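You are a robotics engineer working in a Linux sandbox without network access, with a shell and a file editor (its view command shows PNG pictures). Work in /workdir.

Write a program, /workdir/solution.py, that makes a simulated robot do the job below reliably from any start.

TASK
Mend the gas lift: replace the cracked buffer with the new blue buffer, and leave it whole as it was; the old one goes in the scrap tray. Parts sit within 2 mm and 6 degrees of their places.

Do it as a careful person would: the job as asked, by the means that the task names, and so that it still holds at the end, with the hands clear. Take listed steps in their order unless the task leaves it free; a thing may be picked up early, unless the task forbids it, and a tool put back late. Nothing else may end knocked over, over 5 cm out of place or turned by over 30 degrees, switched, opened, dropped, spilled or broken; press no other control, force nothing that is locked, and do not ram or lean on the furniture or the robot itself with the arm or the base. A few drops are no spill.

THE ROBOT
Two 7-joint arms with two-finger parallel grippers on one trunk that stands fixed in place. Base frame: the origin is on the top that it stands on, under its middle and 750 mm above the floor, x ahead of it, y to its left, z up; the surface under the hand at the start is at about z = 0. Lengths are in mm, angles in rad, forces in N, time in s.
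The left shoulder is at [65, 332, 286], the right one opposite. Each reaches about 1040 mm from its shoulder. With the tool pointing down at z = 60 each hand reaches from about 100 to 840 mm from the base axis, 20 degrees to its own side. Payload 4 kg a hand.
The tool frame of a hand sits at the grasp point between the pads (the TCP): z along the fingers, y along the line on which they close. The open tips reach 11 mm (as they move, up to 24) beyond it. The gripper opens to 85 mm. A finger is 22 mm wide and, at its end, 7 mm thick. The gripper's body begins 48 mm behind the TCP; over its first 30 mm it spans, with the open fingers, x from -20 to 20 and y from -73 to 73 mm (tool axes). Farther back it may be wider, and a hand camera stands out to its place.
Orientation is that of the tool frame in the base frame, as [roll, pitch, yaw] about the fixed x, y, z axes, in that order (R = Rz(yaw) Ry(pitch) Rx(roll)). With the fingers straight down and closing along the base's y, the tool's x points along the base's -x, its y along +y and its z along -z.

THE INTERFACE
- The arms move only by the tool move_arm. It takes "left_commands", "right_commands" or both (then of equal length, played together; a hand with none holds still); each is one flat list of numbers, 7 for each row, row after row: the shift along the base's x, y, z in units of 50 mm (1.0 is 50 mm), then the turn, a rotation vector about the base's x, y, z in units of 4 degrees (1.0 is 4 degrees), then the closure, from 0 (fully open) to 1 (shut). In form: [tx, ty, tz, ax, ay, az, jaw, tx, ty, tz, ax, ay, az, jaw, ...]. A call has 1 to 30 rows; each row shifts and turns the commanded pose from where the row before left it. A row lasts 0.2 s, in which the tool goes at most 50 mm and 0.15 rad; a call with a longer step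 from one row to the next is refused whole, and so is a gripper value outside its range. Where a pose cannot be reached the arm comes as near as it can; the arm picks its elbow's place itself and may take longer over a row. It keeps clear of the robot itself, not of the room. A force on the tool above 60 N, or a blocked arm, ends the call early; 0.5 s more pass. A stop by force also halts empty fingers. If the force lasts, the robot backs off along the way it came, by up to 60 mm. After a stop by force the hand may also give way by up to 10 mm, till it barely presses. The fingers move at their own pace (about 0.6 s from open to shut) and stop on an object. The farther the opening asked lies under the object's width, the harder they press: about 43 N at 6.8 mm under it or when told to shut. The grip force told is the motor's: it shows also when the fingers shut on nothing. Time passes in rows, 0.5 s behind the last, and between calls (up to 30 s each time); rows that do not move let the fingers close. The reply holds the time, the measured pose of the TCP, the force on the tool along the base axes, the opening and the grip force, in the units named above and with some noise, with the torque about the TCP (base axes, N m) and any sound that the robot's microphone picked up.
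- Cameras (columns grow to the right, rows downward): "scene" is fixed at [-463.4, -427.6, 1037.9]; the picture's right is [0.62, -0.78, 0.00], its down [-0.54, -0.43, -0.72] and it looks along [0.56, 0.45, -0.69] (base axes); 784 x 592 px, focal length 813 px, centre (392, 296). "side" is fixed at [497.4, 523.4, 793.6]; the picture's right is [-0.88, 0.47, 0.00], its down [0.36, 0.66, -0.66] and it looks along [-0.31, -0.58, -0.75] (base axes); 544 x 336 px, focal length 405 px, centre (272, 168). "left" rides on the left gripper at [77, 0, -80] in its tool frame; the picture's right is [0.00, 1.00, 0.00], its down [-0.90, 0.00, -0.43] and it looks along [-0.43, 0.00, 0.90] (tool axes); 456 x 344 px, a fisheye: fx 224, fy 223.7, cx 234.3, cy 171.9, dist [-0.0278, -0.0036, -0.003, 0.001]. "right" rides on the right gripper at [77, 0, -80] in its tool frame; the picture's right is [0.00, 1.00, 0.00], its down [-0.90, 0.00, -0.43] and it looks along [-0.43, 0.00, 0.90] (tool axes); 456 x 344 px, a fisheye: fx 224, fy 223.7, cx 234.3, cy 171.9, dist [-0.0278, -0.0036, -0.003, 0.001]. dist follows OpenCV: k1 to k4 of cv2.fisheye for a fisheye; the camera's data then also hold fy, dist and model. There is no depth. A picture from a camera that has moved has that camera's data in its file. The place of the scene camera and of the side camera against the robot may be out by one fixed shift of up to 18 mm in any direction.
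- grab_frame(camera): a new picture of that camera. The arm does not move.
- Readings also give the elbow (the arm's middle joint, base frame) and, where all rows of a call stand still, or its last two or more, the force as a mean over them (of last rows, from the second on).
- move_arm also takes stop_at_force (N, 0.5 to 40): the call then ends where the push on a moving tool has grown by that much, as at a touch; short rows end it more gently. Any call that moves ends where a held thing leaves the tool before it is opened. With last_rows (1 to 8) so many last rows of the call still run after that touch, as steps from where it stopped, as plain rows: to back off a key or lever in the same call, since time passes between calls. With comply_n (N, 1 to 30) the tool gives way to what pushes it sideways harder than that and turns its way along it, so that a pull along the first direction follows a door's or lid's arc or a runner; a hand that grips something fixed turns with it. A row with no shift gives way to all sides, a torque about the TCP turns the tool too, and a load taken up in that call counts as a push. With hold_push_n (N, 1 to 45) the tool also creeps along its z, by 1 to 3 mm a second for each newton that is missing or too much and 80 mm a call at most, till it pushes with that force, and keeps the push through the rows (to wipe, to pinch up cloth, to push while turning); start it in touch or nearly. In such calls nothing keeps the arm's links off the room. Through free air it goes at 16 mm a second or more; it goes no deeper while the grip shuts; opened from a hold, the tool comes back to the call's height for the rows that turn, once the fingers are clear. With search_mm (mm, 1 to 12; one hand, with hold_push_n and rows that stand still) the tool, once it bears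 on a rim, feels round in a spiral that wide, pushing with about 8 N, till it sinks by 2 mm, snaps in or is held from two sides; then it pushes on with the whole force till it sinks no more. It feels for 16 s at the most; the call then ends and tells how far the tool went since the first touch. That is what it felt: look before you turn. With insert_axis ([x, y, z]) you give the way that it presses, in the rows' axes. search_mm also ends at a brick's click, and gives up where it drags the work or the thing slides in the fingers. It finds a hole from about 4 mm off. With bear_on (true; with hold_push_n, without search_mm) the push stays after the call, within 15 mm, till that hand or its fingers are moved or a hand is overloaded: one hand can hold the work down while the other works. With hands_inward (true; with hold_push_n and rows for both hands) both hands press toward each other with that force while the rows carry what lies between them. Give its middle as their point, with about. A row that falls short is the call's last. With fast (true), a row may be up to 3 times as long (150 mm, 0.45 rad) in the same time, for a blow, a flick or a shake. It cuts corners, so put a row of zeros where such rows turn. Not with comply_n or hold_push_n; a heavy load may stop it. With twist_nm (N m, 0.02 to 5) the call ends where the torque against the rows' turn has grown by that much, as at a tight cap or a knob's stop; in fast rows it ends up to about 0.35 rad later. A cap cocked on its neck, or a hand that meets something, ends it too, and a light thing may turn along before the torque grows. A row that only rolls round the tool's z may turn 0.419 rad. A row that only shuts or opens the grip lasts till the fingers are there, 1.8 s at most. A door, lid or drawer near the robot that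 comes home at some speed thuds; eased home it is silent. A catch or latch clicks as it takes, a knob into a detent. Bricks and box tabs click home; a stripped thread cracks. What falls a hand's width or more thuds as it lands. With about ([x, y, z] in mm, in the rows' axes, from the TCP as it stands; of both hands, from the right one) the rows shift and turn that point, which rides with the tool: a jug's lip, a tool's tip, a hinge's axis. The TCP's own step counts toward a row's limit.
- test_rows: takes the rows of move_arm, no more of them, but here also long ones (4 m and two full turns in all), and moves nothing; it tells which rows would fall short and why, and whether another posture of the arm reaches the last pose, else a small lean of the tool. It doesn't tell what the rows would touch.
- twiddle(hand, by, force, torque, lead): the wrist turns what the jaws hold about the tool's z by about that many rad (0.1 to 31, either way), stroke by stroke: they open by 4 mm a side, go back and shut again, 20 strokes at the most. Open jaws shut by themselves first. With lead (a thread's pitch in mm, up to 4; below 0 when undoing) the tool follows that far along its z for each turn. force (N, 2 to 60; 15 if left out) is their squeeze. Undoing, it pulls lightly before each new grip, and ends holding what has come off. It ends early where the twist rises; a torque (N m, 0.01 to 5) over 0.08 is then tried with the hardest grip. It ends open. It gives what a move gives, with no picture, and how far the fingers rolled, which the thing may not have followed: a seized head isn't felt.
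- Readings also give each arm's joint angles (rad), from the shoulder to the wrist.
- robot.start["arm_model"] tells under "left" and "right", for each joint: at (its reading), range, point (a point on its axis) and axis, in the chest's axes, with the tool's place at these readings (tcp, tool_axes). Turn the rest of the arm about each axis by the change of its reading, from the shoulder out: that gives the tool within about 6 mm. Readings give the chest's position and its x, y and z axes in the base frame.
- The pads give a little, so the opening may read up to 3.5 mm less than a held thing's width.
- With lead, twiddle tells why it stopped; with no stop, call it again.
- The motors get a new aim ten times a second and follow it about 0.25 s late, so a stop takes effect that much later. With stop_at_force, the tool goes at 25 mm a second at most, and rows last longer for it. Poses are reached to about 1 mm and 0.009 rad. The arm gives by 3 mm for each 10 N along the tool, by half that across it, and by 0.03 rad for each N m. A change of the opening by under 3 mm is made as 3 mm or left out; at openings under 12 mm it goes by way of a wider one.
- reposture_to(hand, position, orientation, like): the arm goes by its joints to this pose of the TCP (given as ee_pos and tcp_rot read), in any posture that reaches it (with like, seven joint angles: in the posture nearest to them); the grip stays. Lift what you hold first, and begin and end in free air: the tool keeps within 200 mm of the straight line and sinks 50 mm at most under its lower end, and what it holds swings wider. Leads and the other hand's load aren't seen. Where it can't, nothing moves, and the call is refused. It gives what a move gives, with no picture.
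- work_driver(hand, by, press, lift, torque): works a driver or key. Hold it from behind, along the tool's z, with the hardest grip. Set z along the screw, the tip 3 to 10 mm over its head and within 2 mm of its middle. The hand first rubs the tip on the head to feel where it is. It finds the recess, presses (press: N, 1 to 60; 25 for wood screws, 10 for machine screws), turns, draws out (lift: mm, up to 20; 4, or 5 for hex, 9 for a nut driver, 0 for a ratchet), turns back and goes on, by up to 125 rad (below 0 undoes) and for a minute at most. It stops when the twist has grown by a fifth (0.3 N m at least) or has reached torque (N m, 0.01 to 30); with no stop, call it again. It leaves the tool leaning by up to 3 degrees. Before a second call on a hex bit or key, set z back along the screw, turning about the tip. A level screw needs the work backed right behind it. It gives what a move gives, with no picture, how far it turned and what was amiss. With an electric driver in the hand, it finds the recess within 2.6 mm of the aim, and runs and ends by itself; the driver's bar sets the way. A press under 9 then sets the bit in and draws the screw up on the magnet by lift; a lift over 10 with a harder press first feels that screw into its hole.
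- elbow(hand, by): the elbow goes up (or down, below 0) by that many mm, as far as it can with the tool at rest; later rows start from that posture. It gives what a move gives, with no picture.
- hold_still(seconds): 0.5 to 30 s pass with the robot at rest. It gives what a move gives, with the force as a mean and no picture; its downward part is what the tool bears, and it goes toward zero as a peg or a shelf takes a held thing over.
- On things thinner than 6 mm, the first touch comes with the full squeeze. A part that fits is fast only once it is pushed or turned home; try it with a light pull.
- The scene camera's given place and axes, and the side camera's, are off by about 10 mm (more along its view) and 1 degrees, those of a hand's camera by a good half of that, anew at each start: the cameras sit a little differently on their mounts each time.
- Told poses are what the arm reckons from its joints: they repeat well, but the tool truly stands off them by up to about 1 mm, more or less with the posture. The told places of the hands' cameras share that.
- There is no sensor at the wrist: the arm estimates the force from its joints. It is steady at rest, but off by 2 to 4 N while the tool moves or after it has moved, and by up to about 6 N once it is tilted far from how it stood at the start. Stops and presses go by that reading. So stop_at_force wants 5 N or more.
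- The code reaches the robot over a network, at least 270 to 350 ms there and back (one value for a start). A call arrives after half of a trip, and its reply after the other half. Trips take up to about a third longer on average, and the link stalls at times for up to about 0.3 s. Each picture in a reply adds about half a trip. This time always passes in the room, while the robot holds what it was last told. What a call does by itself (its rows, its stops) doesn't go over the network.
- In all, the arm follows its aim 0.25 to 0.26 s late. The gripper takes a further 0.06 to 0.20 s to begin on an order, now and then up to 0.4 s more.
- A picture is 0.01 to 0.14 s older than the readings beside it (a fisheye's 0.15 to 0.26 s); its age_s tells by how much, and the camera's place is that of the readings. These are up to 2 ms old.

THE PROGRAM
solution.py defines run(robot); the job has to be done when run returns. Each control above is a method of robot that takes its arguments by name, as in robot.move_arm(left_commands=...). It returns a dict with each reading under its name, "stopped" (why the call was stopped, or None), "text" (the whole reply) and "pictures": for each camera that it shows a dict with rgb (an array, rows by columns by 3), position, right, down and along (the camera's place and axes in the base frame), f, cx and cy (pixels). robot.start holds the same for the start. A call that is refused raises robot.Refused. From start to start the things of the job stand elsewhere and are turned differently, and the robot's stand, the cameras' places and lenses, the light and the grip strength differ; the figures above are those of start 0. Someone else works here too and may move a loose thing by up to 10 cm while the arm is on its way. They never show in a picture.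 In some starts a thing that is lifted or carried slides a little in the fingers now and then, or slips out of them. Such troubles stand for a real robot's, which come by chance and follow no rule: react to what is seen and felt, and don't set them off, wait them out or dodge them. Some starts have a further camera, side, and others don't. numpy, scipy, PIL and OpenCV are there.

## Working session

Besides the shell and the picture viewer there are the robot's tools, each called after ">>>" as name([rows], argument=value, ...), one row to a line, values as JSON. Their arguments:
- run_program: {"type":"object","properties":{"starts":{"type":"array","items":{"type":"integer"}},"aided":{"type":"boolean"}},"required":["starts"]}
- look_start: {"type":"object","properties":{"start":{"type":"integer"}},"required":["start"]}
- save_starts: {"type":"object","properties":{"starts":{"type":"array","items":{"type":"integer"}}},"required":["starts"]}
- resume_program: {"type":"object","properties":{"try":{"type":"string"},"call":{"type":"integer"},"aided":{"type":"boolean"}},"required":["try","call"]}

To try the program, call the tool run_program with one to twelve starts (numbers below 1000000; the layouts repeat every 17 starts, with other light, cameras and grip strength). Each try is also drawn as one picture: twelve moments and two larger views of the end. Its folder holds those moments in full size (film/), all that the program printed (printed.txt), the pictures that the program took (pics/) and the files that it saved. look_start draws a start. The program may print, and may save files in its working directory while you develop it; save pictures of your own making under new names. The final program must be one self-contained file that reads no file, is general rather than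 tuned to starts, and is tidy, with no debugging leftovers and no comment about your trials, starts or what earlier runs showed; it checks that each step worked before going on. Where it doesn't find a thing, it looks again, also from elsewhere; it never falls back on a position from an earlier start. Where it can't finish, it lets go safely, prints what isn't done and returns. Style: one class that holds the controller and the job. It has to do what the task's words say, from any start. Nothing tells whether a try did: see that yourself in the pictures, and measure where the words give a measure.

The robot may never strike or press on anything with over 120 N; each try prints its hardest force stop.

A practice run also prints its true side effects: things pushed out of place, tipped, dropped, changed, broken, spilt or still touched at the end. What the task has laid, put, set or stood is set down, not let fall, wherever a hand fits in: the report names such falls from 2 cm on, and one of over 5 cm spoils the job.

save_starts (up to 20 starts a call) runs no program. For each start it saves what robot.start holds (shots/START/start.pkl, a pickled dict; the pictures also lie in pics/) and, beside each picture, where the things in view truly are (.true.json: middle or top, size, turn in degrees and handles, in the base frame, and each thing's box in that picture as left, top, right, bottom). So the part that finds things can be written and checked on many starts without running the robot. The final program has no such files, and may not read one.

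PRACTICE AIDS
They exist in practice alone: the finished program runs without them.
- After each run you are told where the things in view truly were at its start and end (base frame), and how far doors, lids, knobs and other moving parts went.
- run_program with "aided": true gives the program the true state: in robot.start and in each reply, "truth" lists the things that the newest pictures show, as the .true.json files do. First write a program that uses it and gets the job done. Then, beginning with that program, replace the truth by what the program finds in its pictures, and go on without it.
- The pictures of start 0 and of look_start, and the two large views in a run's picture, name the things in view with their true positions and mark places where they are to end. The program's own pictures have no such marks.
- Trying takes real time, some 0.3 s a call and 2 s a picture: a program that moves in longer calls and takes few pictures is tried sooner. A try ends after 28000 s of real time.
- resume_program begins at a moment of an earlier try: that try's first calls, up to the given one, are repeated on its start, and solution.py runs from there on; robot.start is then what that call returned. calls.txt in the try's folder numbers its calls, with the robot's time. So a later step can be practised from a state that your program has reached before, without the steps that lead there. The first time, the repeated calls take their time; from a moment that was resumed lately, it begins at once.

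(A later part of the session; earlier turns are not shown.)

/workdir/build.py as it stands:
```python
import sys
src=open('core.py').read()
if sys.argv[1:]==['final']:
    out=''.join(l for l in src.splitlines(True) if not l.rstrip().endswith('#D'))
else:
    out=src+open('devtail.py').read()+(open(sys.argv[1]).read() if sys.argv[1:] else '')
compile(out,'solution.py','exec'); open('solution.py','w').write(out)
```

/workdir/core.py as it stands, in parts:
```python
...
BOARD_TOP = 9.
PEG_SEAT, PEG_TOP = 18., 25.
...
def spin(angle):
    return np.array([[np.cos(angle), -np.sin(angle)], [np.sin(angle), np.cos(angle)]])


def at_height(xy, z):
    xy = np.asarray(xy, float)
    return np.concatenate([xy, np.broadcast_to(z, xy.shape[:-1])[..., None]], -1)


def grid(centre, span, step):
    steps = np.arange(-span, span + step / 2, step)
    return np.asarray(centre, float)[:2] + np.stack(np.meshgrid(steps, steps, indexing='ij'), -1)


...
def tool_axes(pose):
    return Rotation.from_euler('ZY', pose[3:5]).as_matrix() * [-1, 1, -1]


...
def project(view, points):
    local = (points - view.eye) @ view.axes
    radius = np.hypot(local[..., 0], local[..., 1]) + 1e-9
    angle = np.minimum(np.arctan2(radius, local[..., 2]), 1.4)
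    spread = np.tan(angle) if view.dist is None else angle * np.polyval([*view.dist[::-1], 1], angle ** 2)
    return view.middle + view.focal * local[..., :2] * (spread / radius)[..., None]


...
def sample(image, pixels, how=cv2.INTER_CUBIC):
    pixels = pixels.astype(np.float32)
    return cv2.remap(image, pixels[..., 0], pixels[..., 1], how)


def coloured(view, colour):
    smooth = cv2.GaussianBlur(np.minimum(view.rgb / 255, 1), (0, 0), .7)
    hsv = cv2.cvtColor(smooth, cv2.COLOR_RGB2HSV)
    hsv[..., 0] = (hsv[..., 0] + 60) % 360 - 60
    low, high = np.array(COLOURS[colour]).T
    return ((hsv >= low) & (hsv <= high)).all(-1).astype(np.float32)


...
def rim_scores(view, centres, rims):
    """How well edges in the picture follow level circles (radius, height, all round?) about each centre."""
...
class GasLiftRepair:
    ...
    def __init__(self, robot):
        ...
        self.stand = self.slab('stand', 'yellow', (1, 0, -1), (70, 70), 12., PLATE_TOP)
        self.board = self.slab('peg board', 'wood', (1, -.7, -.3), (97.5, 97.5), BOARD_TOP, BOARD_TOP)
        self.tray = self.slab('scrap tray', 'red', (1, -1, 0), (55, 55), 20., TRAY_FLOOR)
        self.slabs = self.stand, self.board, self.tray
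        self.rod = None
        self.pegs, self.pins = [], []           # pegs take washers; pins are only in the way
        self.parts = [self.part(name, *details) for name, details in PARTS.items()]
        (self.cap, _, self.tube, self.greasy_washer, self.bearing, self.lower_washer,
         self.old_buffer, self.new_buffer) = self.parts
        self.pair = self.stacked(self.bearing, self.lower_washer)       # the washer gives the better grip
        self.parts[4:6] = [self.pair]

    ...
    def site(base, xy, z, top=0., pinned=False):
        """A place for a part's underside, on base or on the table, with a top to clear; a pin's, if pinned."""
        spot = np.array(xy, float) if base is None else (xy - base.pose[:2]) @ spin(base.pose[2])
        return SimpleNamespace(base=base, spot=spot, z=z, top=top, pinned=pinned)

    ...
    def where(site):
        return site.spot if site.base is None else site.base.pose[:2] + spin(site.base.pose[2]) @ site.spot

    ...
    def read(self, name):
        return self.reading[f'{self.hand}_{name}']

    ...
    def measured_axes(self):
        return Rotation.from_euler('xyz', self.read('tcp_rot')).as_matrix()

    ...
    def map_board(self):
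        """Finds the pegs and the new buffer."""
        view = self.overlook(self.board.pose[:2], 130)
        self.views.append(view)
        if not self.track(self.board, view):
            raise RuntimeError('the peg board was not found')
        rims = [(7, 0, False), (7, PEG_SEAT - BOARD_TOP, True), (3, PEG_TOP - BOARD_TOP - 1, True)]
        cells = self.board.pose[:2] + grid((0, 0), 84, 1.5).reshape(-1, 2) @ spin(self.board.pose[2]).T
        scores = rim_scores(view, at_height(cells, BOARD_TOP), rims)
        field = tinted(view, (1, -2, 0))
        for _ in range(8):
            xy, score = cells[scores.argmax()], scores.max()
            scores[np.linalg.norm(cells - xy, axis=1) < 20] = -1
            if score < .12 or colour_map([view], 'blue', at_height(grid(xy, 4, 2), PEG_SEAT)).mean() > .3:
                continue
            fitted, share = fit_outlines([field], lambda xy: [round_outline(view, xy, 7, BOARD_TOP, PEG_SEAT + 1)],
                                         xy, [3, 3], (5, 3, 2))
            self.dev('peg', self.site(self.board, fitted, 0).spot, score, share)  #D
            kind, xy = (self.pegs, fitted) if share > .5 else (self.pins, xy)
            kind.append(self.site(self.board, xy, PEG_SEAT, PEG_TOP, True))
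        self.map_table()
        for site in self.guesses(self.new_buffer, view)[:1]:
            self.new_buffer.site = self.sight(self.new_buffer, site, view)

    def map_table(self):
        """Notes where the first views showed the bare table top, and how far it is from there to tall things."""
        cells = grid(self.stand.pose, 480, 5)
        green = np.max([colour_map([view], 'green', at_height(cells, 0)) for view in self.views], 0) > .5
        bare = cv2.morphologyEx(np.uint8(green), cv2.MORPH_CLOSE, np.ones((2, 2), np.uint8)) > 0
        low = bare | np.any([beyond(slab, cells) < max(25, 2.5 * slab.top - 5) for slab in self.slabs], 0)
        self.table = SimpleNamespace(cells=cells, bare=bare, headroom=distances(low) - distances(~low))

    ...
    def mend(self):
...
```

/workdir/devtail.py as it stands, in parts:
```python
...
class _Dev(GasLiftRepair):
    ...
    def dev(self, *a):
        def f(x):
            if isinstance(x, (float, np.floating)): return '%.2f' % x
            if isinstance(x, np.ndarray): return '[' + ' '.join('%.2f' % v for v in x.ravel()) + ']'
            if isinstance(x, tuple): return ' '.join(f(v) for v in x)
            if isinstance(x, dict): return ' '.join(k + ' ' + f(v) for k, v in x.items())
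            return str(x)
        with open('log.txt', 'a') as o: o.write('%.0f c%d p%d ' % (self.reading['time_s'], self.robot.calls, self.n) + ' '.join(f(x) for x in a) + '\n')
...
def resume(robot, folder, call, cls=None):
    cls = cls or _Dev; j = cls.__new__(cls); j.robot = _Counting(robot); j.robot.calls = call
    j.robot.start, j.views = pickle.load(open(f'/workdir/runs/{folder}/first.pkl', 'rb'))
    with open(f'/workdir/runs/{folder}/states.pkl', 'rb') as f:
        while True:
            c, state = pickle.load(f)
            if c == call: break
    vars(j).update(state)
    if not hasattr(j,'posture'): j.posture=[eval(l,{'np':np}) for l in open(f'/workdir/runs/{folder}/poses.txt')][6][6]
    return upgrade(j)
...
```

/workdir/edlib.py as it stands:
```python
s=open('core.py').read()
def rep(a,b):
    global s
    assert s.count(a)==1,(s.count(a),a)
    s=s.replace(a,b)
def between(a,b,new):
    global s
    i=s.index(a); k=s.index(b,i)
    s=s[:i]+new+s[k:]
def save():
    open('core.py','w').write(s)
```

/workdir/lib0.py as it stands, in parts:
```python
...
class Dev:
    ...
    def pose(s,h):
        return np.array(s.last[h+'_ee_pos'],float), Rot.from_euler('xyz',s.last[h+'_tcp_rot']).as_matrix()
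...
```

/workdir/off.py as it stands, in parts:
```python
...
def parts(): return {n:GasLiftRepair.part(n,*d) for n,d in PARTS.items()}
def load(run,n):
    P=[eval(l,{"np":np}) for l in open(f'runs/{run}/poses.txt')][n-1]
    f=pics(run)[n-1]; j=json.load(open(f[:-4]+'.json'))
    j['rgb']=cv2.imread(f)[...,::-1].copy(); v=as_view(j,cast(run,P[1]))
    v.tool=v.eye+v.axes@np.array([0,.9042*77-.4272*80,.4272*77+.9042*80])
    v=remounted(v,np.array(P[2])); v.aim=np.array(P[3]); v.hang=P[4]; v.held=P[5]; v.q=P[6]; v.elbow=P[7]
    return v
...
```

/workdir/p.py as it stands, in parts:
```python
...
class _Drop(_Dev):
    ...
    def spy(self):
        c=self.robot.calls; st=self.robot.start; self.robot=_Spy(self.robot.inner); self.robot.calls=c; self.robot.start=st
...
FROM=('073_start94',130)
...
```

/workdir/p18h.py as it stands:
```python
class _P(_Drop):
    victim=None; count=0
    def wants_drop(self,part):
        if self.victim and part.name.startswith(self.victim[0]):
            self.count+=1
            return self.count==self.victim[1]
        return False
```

```bash
cd /workdir; for s in 83 88; do grep -n grab_frame runs/068_start$s/calls.txt | sed -n 19,24p | tr '\n' ';'; echo; grep -n "STEP" runs/073_start$s/log.txt | sed -n 1,8p | tr '\n' ';'; echo; done; cat > p25.py <<'E'
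def run(robot):
    now=robot.start
    j=resume(robot,*FROM,_P); j.spy(); j.victim=None; j.map_table(); j.reading=now
    ax=j.measured_axes(); yaw=np.arctan2(-ax[0,1],ax[1,1]); yaw+=2*np.pi*np.round((j.work_yaw-yaw)/(2*np.pi))
    j.aim=np.r_[j.read('ee_pos'),yaw,0]; j.axes=tool_axes(j.aim)
    j.cap.site=j.site(j.board,np.array(CAP),BOARD_TOP); j.tube.site=j.site(None,np.array(TUBE),0.)
    j.parts[1].site=min(j.pegs,key=lambda p:np.linalg.norm(j.where(p)-TOP))
    w=j.greasy_washer; w.site=None; w.stray=True; w.leads=[j.site(j.board,np.array(CAP),BOARD_TOP+14)]
    j.until=lambda: w.site is not None and w.site.pinned
    try: j.mend(); print('done')
    except RuntimeError as e: print(e)
    j.dev('END')
E
```

```text
98:98 185.1 s grab_frame;103:103 195.6 s grab_frame;107:107 202.3 s grab_frame;111:111 208.7 s grab_frame;117:117 221.2 s grab_frame;121:121 228.1 s grab_frame;
15:46 c34 p8 STEP cap;28:82 c51 p11 STEP top washer;34:96 c59 p13 STEP top washer;38:104 c65 p14 STEP top washer;51:137 c83 p17 STEP tube;63:182 c101 p20 STEP tube;73:214 c118 p23 STEP upper washer;77:234 c134 p27 STEP bearing on the lower washer;
98:98 180.1 s grab_frame;106:106 199.8 s grab_frame;111:111 210.3 s grab_frame;115:115 217.2 s grab_frame;119:119 222.7 s grab_frame;125:125 235.6 s grab_frame;
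15:50 c34 p8 STEP cap;27:86 c51 p10 STEP cap;30:98 c59 p12 STEP top washer;43:135 c77 p15 STEP tube;56:181 c96 p18 STEP tube;66:214 c113 p20 STEP tube;68:217 c117 p21 STEP upper washer;72:242 c133 p25 STEP bearing on the lower washer;
```

```bash
cd /workdir && (cat pdrop.py p18h.py; echo "FROM=('073_start83',118); CAP=(359.,-205.); TUBE=(182.,82.); TOP=(355,-142)"; cat p25.py) > p.py; python3 build.py p.py
```

```text
(no output)
```

>>> resume_program(try="068_start83", call=103, aided=true)

```text
start 83: the program ran to its end; ended at 337 s after 82 calls; force stops 0; side effects: none; picture: runs/087_start83/film.png
truly, at the start (base frame, mm): gas lift stand middle [342.0, 82.0, 105.0], turned -89.0 degrees; blue buffer middle [308.0, -148.0, 18.0], turned 26.0 degrees; outer tube middle [342.0, 82.0, 130.0], turned -89.0 degrees; thrust washer middle [342.0, 82.0, 197.0], turned -89.0 degrees; retaining cap middle [342.0, 82.0, 206.0], turned -89.0 degrees; scrap top [221.0, 242.0, 4.0], turned -75.0 degrees; gas lift leaflet middle [537.0, 138.0, 133.0], turned -93.0 degrees; peg board middle [295.0, -140.0, 13.0], turned -90.0 degrees
truly, at the end (base frame, mm): gas lift stand middle [342.0, 82.0, 105.0], turned -89.0 degrees; blue buffer middle [307.0, -148.0, 18.0], turned 26.0 degrees; thrust washer middle [342.0, 83.0, 181.0], turned -89.0 degrees; ball bearing middle [342.0, 83.0, 185.0], turned -89.0 degrees; thrust washer middle [288.0, -79.0, 19.0], turned 23.0 degrees; outer tube middle [182.0, 82.0, 66.0], turned -89.0 degrees; thrust washer middle [354.0, -141.0, 19.0], turned -89.0 degrees; retaining cap middle [359.0, -204.0, 16.0], turned -89.0 degrees; cracked buffer middle [342.0, 83.0, 171.0], turned -89.0 degrees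; scrap top [221.0, 242.0, 4.0], turned -75.0 degrees; peg board middle [294.0, -140.0, 13.0], turned -90.0 degrees; gas lift leaflet middle [537.0, 138.0, 133.0], turned -93.0 degrees; scrap tray middle [221.0, 242.0, 15.0], turned -75.0 degrees; orange work t-shirt middle [183.0, 642.0, 44.0], its own corners (two of the hem, then the upper outer ends) [[191.0, 548.0, 3.0], [165.0, 652.0, 2.0], [311.0, 561.0, 12.0], [123.0, 573.0, 1.0]], the middle of its top edge [215.0, 752.0, 5.0], 12% lying open
done
```

```bash
cd /workdir && grep "EXAM\|perched\|shape\|MISHAP\|STEP\|grip" runs/087_start83/log.txt | cut -c1-190 | head -40; (cat pdrop.py p18h.py; echo "FROM=('073_start88',117); CAP=(234.,-220.); TUBE=(401.,-13.); TOP=(355,-289)"; cat p25.py) > p.py; python3 build.py p.py
```

```text
196 c118 p0 STEP upper washer
215 c134 p4 shape upper washer [0.12 0.24] [349.20 -209.49 20.00] [-0.71 -0.37 0.60]
215 c134 p4 perched 0.08 [349.49 -207.32 24.00] False
215 c134 p4 EXAM upper washer [359.00 -205.00] -> [349.20 -209.49 20.00] [-0.71 -0.37 0.60] TRUE [([349.0, -210.0, 19.0], 51), ([355.0, -142.0, 19.0], 0)]
215 c134 p4 STEP upper washer
236 c142 p5 grip upper washer 25.20 19.80 [-1.1, 0.1, 1.1] [0.80 0.49 0.20] [0, np.float64(0.1346592007555652)]
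257 c152 p6 STEP upper washer
272 c168 p10 shape upper washer [0.14 0.13] [501.20 -195.05 1.00] [-0.00 -0.00 1.00]
272 c168 p10 EXAM upper washer [501.94 -196.67] -> [500.89 -194.72 1.00] [0.00 0.00 1.00] TRUE [([501.0, -196.0, 1.0], 0), ([355.0, -142.0, 19.0], 0)]
272 c168 p10 STEP upper washer
292 c177 p11 grip upper washer 19.20 2.30 [-1.0, 0.4, 7.2] [2.14 1.56 2.43] [0, np.float64(0.1346592007555652)]
296 c179 p11 STEP upper washer
312 c188 p12 grip upper washer 25.20 16.60 [-0.7, 0.0, 4.0] [1.16 0.70 0.63] [0, np.float64(0.1346592007555652)]
```

>>> resume_program(try="068_start88", call=111, aided=true)

```text
start 88: the program ran to its end; ended at 283 s after 36 calls; force stops 0; side effects: none; picture: runs/088_start88/film.png
truly, at the start (base frame, mm): gas lift stand middle [244.0, -93.0, 105.0], turned -74.0 degrees; blue buffer middle [225.0, -359.0, 18.0], turned 61.0 degrees; outer tube middle [244.0, -93.0, 130.0], turned -74.0 degrees; thrust washer middle [244.0, -93.0, 197.0], turned -74.0 degrees; retaining cap middle [244.0, -93.0, 206.0], turned -74.0 degrees; scrap top [256.0, 92.0, 4.0], turned -94.0 degrees; scrap tray middle [256.0, 92.0, 15.0], turned -94.0 degrees; peg board middle [295.0, -290.0, 13.0], turned -90.0 degrees; gas lift leaflet middle [588.0, -176.0, 133.0], turned -97.0 degrees
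truly, at the end (base frame, mm): gas lift stand middle [244.0, -93.0, 105.0], turned -74.0 degrees; blue buffer middle [227.0, -362.0, 18.0], turned 62.0 degrees; thrust washer middle [244.0, -93.0, 181.0], turned -73.0 degrees; ball bearing middle [243.0, -93.0, 185.0], turned -73.0 degrees; thrust washer middle [291.0, -232.0, 19.0], turned -105.0 degrees; outer tube middle [401.0, -13.0, 66.0], turned -74.0 degrees; thrust washer middle [357.0, -291.0, 19.0], turned -73.0 degrees; retaining cap middle [267.0, -281.0, 16.0], turned -74.0 degrees; cracked buffer middle [244.0, -93.0, 171.0], turned -73.0 degrees; scrap top [256.0, 92.0, 4.0], turned -94.0 degrees; peg board middle [297.0, -293.0, 13.0], turned -90.0 degrees; gas lift leaflet middle [588.0, -176.0, 133.0], turned -97.0 degrees; scrap tray middle [256.0, 92.0, 15.0], turned -94.0 degrees
done
```

```bash
cd /workdir && grep "EXAM\|perched\|shape\|MISHAP\|STEP\|grip" runs/088_start88/log.txt | cut -c1-190 | head -40
```

```text
210 c117 p0 STEP upper washer
236 c133 p4 shape upper washer [0.41 0.32] [234.03 -219.29 10.00] [0.00 0.00 1.00]
236 c133 p4 perched 0.10 [229.51 -221.10 24.00] True
236 c133 p4 EXAM upper washer [234.00 -220.00] -> [233.93 -219.19 10.00] [0.00 0.00 1.00] TRUE [([234.0, -220.0, 10.0], 0), ([355.0, -290.0, 19.0], 0)]
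236 c133 p4 STEP upper washer
258 c141 p5 grip upper washer 24.80 17.20 [-0.9, 2.4, 6.6] [0.73 -0.91 0.43] [0, np.float64(0.40087545179508777)]
```

```bash
cd /workdir && grep -h " peg \|pegs\| pin" runs/073_start93/log.txt | head -12 | cut -c1-170; echo; grep -h " peg \|pegs\| pin" runs/073_start76/log.txt | head -10 | cut -c1-170; grep -n "def map_board" -A26 core.py | grep -n "dev" ; python3 - <<'E'
import cv2,glob,numpy as np
ims=[]
for d in ('073_start93','073_start76'):
    fs=[f for f in sorted(glob.glob(f'/workdir/runs/{d}/pics/*.png')) if '/000_' not in f]
    ims.append(cv2.resize(cv2.imread(fs[7])[20:260,90:380],None,fx=2.4,fy=2.4,interpolation=cv2.INTER_CUBIC))
cv2.imwrite('/workdir/m.png',np.hstack(ims))
E
```

```text
0 c0 p0 survey stand 0.86 peg board 0.81 scrap tray 0.92
50 c34 p8 track peg board [0.49 1.61 0.00] 0.75
50 c34 p8 peg [60.60 -1.08] 0.34 0.82
50 c34 p8 peg [-5.03 59.31] 0.34 0.93
50 c34 p8 peg [-5.14 -1.03] 0.27 1.00
50 c34 p8 peg [60.55 59.35] 0.27 0.73
50 c34 p8 peg [-55.90 1.97] 0.17 0.22
76 c46 p10 track peg board [0.77 0.43 -0.00] 0.58
87 c51 p11 track peg board [-0.15 -2.25 -0.00] 0.51
111 c63 p13 track peg board [-1.17 1.72 0.00] 0.48
122 c68 p14 track peg board [0.31 0.17 0.00] 0.53
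158 c81 p16 track peg board [0.60 0.36 0.00] 0.57

0 c0 p0 survey stand 0.68 peg board 0.72 scrap tray 0.72
47 c34 p8 track peg board [-0.48 1.93 0.00] 0.95
47 c34 p8 peg [-5.00 59.69] 0.39 1.00
47 c34 p8 peg [60.35 -0.69] 0.36 0.85
47 c34 p8 peg [60.46 59.78] 0.34 0.68
47 c34 p8 peg [-4.99 -0.20] 0.31 0.90
47 c34 p8 peg [-57.01 0.24] 0.14 0.18
47 c34 p8 peg [-5.15 -60.64] 0.12 0.60
72 c46 p10 track peg board [1.03 0.57 -0.00] 0.61
83 c51 p11 track peg board [-0.31 -0.04 0.00] 0.62
18:986-            self.dev('peg', self.site(self.board, fitted, 0).spot, score, share)  #D
```

View /workdir/m.png

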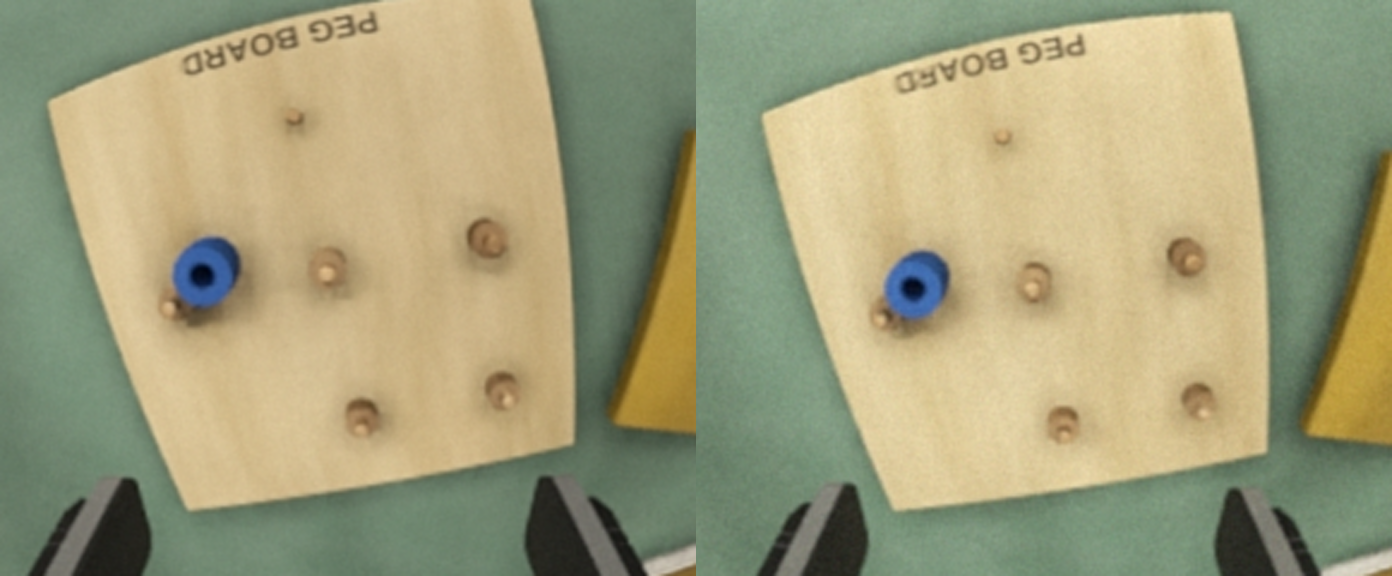

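```bash
cd /workdir && cat > pegtest.py <<'E'
import pickle,glob,numpy as np
from core import *
np.set_printoptions(precision=0,suppress=True)
for d in sorted(glob.glob('runs/06[0-7]_*')+glob.glob('runs/073_*')):
    try: _,views=pickle.load(open(d+'/first.pkl','rb')); c,st=pickle.load(open(d+'/states.pkl','rb'))
    except Exception as e: continue
    if c>60: continue
    b=st['board']; view=views[-1]
    rims = [(7, 0, False), (7, PEG_SEAT - BOARD_TOP, True), (3, PEG_TOP - BOARD_TOP - 1, True)]
    cells = b.pose[:2] + grid((0, 0), 84, 1.5).reshape(-1, 2) @ spin(b.pose[2]).T
    scores = rim_scores(view, at_height(cells, BOARD_TOP), rims)
    blue=sample(coloured(view,'blue'),project(view,at_height(cells[None],PEG_TOP-1)),cv2.INTER_LINEAR)[0]
    scores[blue>.3]=-1
    out=[]
    for _ in range(9):
        xy, score = cells[scores.argmax()], scores.max()
        scores[np.linalg.norm(cells - xy, axis=1) < 16] = -1
        out.append('%s %.2f'%((xy-b.pose[:2])@spin(b.pose[2]),score))
    print(d[5:],'buf',st['new_buffer'].site.spot if st['new_buffer'].site else None,'|',' '.join(out[3:]).replace('.]',']').replace('. ',' ').replace('  ',' '))
E
python3 pegtest.py
```

```text
061_start55 buf [-55. -38.] | [60 -0] 0.28 [-6 -0] 0.26 [60 58] 0.25 [-54  2] 0.19 [-81 -30] 0.11 [-35 -30] 0.11
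061_start56 buf [-64. -86.] | [ -6 -61] 0.30 [-6 0] 0.24 [-57  0] 0.15 [-45 -84] 0.12 [-82 -84] 0.11 [ 84 -84] 0.11
061_start57 buf [-78.  54.] | [-62  4] 0.33 [-80 55] 0.28 [0 4] 0.25 [-0 62] 0.18 [-84 -84] 0.13 [ 84 -84] 0.11
061_start58 buf [-41.   9.] | [ -4 -60] 0.31 [61 60] 0.30 [-42  8] 0.29 [-57  2] 0.17 [-81 21] 0.09 [-14 14] 0.08
061_start59 buf [-15. -44.] | [-17 -45] 0.29 [60 60] 0.29 [ -4 -62] 0.22 [-61  0] 0.19 [84 4] 0.14 [ 84 -84] 0.11
061_start60 buf [-34. -57.] | [-34 -57] 0.28 [60 60] 0.28 [ -4 -62] 0.27 [-60 -0] 0.16 [84 84] 0.11 [ 84 -84] 0.10
061_start61 buf [-46. -57.] | [-4 60] 0.31 [60 60] 0.30 [-48 -58] 0.27 [-59 -1] 0.17 [-81 27] 0.12 [ 84 -76] 0.10
061_start62 buf [ -5. -35.] | [ -4 -60] 0.33 [60 61] 0.33 [ -6 -36] 0.27 [-60  0] 0.15 [ 84 -84] 0.12 [-83 24] 0.11
061_start63 buf None | [-58 -78] 0.26 [-4 60] 0.25 [-56  3] 0.21 [60 60] 0.18 [ -5 -81] 0.10 [-81 -81] 0.09
061_start64 buf [-57.  51.] | [ -0 -60] 0.28 [60 4] 0.27 [ 60 -60] 0.26 [ 3 57] 0.17 [-58 33] 0.12 [ 6 84] 0.11
061_start66 buf [13. -8.] | [-4 0] 0.31 [60 60] 0.30 [12 -9] 0.26 [-58 -0] 0.15 [ 84 -84] 0.10 [84 84] 0.09
061_start68 buf [-65. -44.] | [ -4 -62] 0.32 [-4 -1] 0.28 [-66 -45] 0.25 [-62 -0] 0.14 [ 84 -84] 0.12 [-81 -27] 0.09
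062_start0 buf [-66. -43.] | [-4 -0] 0.31 [-4 60] 0.28 [-66 -43] 0.24 [-62  0] 0.14 [ 84 -84] 0.10 [ 47 -82] 0.08
062_start1 buf [ 24. -36.] | [-5 60] 0.35 [ -5 -61] 0.33 [ 26 -36] 0.23 [-62 -0] 0.19 [84 84] 0.08 [-81 -24] 0.08
062_start10 buf [-46. -57.] | [60 -0] 0.29 [-47 -57] 0.28 [61 62] 0.27 [-60  0] 0.15 [-27 -84] 0.11 [84 84] 0.11
062_start12 buf [-57. -76.] | [60 0] 0.33 [-5 0] 0.31 [-57 -78] 0.27 [-60  2] 0.19 [ 84 -81] 0.13 [84 4] 0.11
062_start2 buf [-57.  52.] | [60 4] 0.30 [-2 5] 0.26 [-58 52] 0.26 [ 3 58] 0.17 [-81 42] 0.12 [27 82] 0.10
062_start3 buf [-71. -69.] | [60 60] 0.33 [ -6 -60] 0.33 [-72 -69] 0.26 [-61 -0] 0.16 [-54 -84] 0.11 [ 84 -84] 0.10
062_start4 buf [-55. -38.] | [60 60] 0.31 [62 -0] 0.31 [ -5 -60] 0.25 [-61 -1] 0.19 [-81 27] 0.09 [84 82] 0.09
062_start5 buf [-64. -86.] | [ -5 -62] 0.28 [-6 -0] 0.26 [-60  2] 0.15 [ 84 -84] 0.11 [84 84] 0.10 [84 54] 0.10
062_start7 buf [-41.   7.] | [61 -1] 0.33 [60 60] 0.26 [-42  6] 0.25 [-58 -0] 0.23 [84 84] 0.11 [-81 27] 0.10
062_start8 buf [-15. -44.] | [-4 0] 0.31 [-16 -46] 0.26 [-58 -2] 0.26 [ -4 -62] 0.18 [ 84 -84] 0.11 [84 81] 0.11
067_start69 buf [ 24. -36.] | [ -5 -62] 0.35 [60 -2] 0.34 [ 24 -38] 0.27 [-62  0] 0.21 [-81 -1] 0.08 [ 84 -84] 0.08
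067_start70 buf [-57.  51.] | [-59 53] 0.29 [60 4] 0.26 [ 60 -60] 0.25 [ 5 58] 0.14 [-81 39] 0.11 [-81 -8] 0.10
067_start71 buf [-70. -69.] | [-5 0] 0.33 [60 61] 0.32 [-70 -72] 0.23 [-60 -0] 0.19 [-55 -84] 0.10 [-75 84] 0.10
067_start72 buf [-55. -38.] | [60 62] 0.30 [-5 0] 0.29 [ -5 -60] 0.24 [-60 -3] 0.14 [-81 21] 0.10 [28 81] 0.09
067_start73 buf [-64. -86.] | [ -6 -62] 0.36 [-5 60] 0.33 [-59  0] 0.16 [-46 -83] 0.12 [-83 -84] 0.10 [ 84 -84] 0.09
067_start74 buf [-79.  54.] | [-2 4] 0.27 [ 58 -60] 0.27 [-81 55] 0.21 [ 0 59] 0.16 [-84 29] 0.12 [-84 -84] 0.11
067_start75 buf [-41.   8.] | [ -5 -60] 0.32 [-42  9] 0.31 [60 62] 0.30 [-58  2] 0.20 [-81 21] 0.10 [-81  0] 0.09
067_start76 buf [-16. -44.] | [-15 -45] 0.29 [ -4 -62] 0.24 [-8 -0] 0.21 [-62 -0] 0.18 [ 84 -84] 0.11 [-81  0] 0.09
067_start77 buf [-56.  34.] | [ 60 -60] 0.35 [-60  4] 0.30 [-59 36] 0.25 [ 0 59] 0.20 [ 84 -84] 0.12 [-84 -84] 0.11
067_start78 buf [-46. -57.] | [60 0] 0.37 [62 60] 0.28 [-47 -57] 0.28 [-62  0] 0.21 [84 84] 0.13 [ 84 -84] 0.11
067_start79 buf [ -6. -37.] | [ -6 -62] 0.33 [ -6 -38] 0.28 [-6 0] 0.25 [-60  0] 0.15 [84 78] 0.10 [ 84 -84] 0.10
067_start80 buf [-56. -77.] | [ -5 -62] 0.34 [-5 -1] 0.31 [-59 -78] 0.24 [-59 -0] 0.19 [ 84 -84] 0.14 [-37 -84] 0.12
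073_start76 buf [-15. -44.] | [-4 -0] 0.31 [-15 -45] 0.31 [ -5 -61] 0.19 [-59  0] 0.14 [84 1] 0.10 [-81 -0] 0.09
073_start83 buf [13. -9.] | [ 12 -11] 0.29 [60 60] 0.29 [-6 0] 0.26 [-58 -1] 0.18 [ 84 -84] 0.12 [84 -9] 0.10
073_start88 buf [-70. -69.] | [61 61] 0.33 [-4 -0] 0.33 [-70 -69] 0.23 [ 84 -84] 0.15 [-58 -0] 0.12 [-82 24] 0.11
073_start93 buf [-15. -44.] | [-6 -2] 0.27 [60 60] 0.27 [-59 -0] 0.17 [ -6 -62] 0.13 [ 84 -84] 0.10 [84 6] 0.10
073_start94 buf [-57.  34.] | [-61  5] 0.34 [ 60 -62] 0.29 [-59 36] 0.26 [-1 62] 0.20 [23 82] 0.10 [-18 -84] 0.08
073_start95 buf [-46. -58.] | [60 60] 0.30 [ -5 -61] 0.30 [-48 -60] 0.28 [84 84] 0.15 [-61 -1] 0.12 [84 6] 0.11
```

```bash
cd /workdir && cat > ed8.py <<'E'
from edlib import *
rep("scores[np.linalg.norm(cells - xy, axis=1) < 20] = -1","scores[np.linalg.norm(cells - xy, axis=1) < 17] = -1")
save()
E
python3 ed8.py; cp core.py core_v14.py; python3 build.py final; cp solution.py final_v14.py; awk 'length>120{print FNR": "length}' solution.py; python3 chk.py; grep -n 'dev\b\|dev(\|dev_' solution.py; diff final_v13.py solution.py
```

```text
unused def __init__
['heading', 'spin', 'at_height', 'grid', 'beyond', 'distances', 'tool_axes', 'colour_cast', 'as_view', 'remounted', 'project', 'clear_line', 'sample', 'coloured', 'tinted', 'colour_share', 'shows_balls', 'colour_map', 'find_square', 'traced', 'silhouette', 'slab_outline', 'round_outline', 'find_edges', 'fit_outlines', 'rim_scores', 'match_rims', 'edge_field', 'find_circles', 'find_blobs', 'peaks', 'unit', 'tipped', 'depth', 'outline', 'patch_scores', 'ring_scores', 'fit_shape', 'openness', 'GasLiftRepair', 'run']
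782c782
<         strayed may be graspable from some sides only, so each try comes from another side.
---
>         strayed or given trouble may be graspable from some sides only, so each try comes from another side.
785c785,786
<         pick_yaw, put_yaw = self.work_yaw + sides * [part.stray, self.is_tipped(part)]
---
>         awkward = part.effort > PATIENCE / 4
>         pick_yaw, put_yaw = self.work_yaw + sides * [part.stray or awkward, self.is_tipped(part) or awkward]
966c967
<             scores[np.linalg.norm(cells - xy, axis=1) < 20] = -1
---
>             scores[np.linalg.norm(cells - xy, axis=1) < 17] = -1
1044c1045,1048
<         """Looks closely for a part at about a site. Notes where it is and how it lies, if it scores least there."""
---
>         """Looks closely for a part at about a site. Notes where it is and how it lies, if it scores least there.
> 
>         One view hardly tells a washer on the cap from one beside it, so a stray one is looked at from several sides.
>         """
1052c1056,1057
<             if upright_only or part.site and not self.is_flat(part, site):
---
>             doubtful = part.colour == 'steel' and not site.pinned and (part.stray or self.is_flat(part, site))
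>             if upright_only or part.site and not doubtful:
1058a1064,1069
>         if part.colour == 'steel' and not site.pinned and not self.is_flat(part, site):
>             level, perched, _ = fit_shape(views, part, xy, lambda _: site.z, tips[0])
>             if level > score - .025 and (part.site or level > least):
>                 part.site = self.site(site.base, perched[:2], site.z)
>                 return
>             part.site = None
1080a1092,1093
>             self.level_on_rod()
>             yield self.seat(part)
1098a1112,1122
>     def level_on_rod(self):
>         """Sinks lightly astride the rod's tip, from two sides, so that a ring that sits cocked there slides down."""
>         self.opening, tip = 13., ROD_TOP + FINGER
>         for yaws in ([0], [-np.pi / 2, np.pi / 2]):
>             pose = min((np.r_[self.where(self.rod), tip + 16, self.work_yaw + yaw, 0] for yaw in yaws), key=self.strain)
>             if self.can_travel(pose):
>                 self.travel(pose)
>                 self.feel_down(tip - 2, [tip, tip + 3])
>                 self.move(pose, stride=12)
>         self.opening = FULL_OPENING
> 
1212a1237
>             self.doubt(part)
1241c1266
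<         if not part.site.pinned:
---
>         if not part.leads[0].pinned:
```

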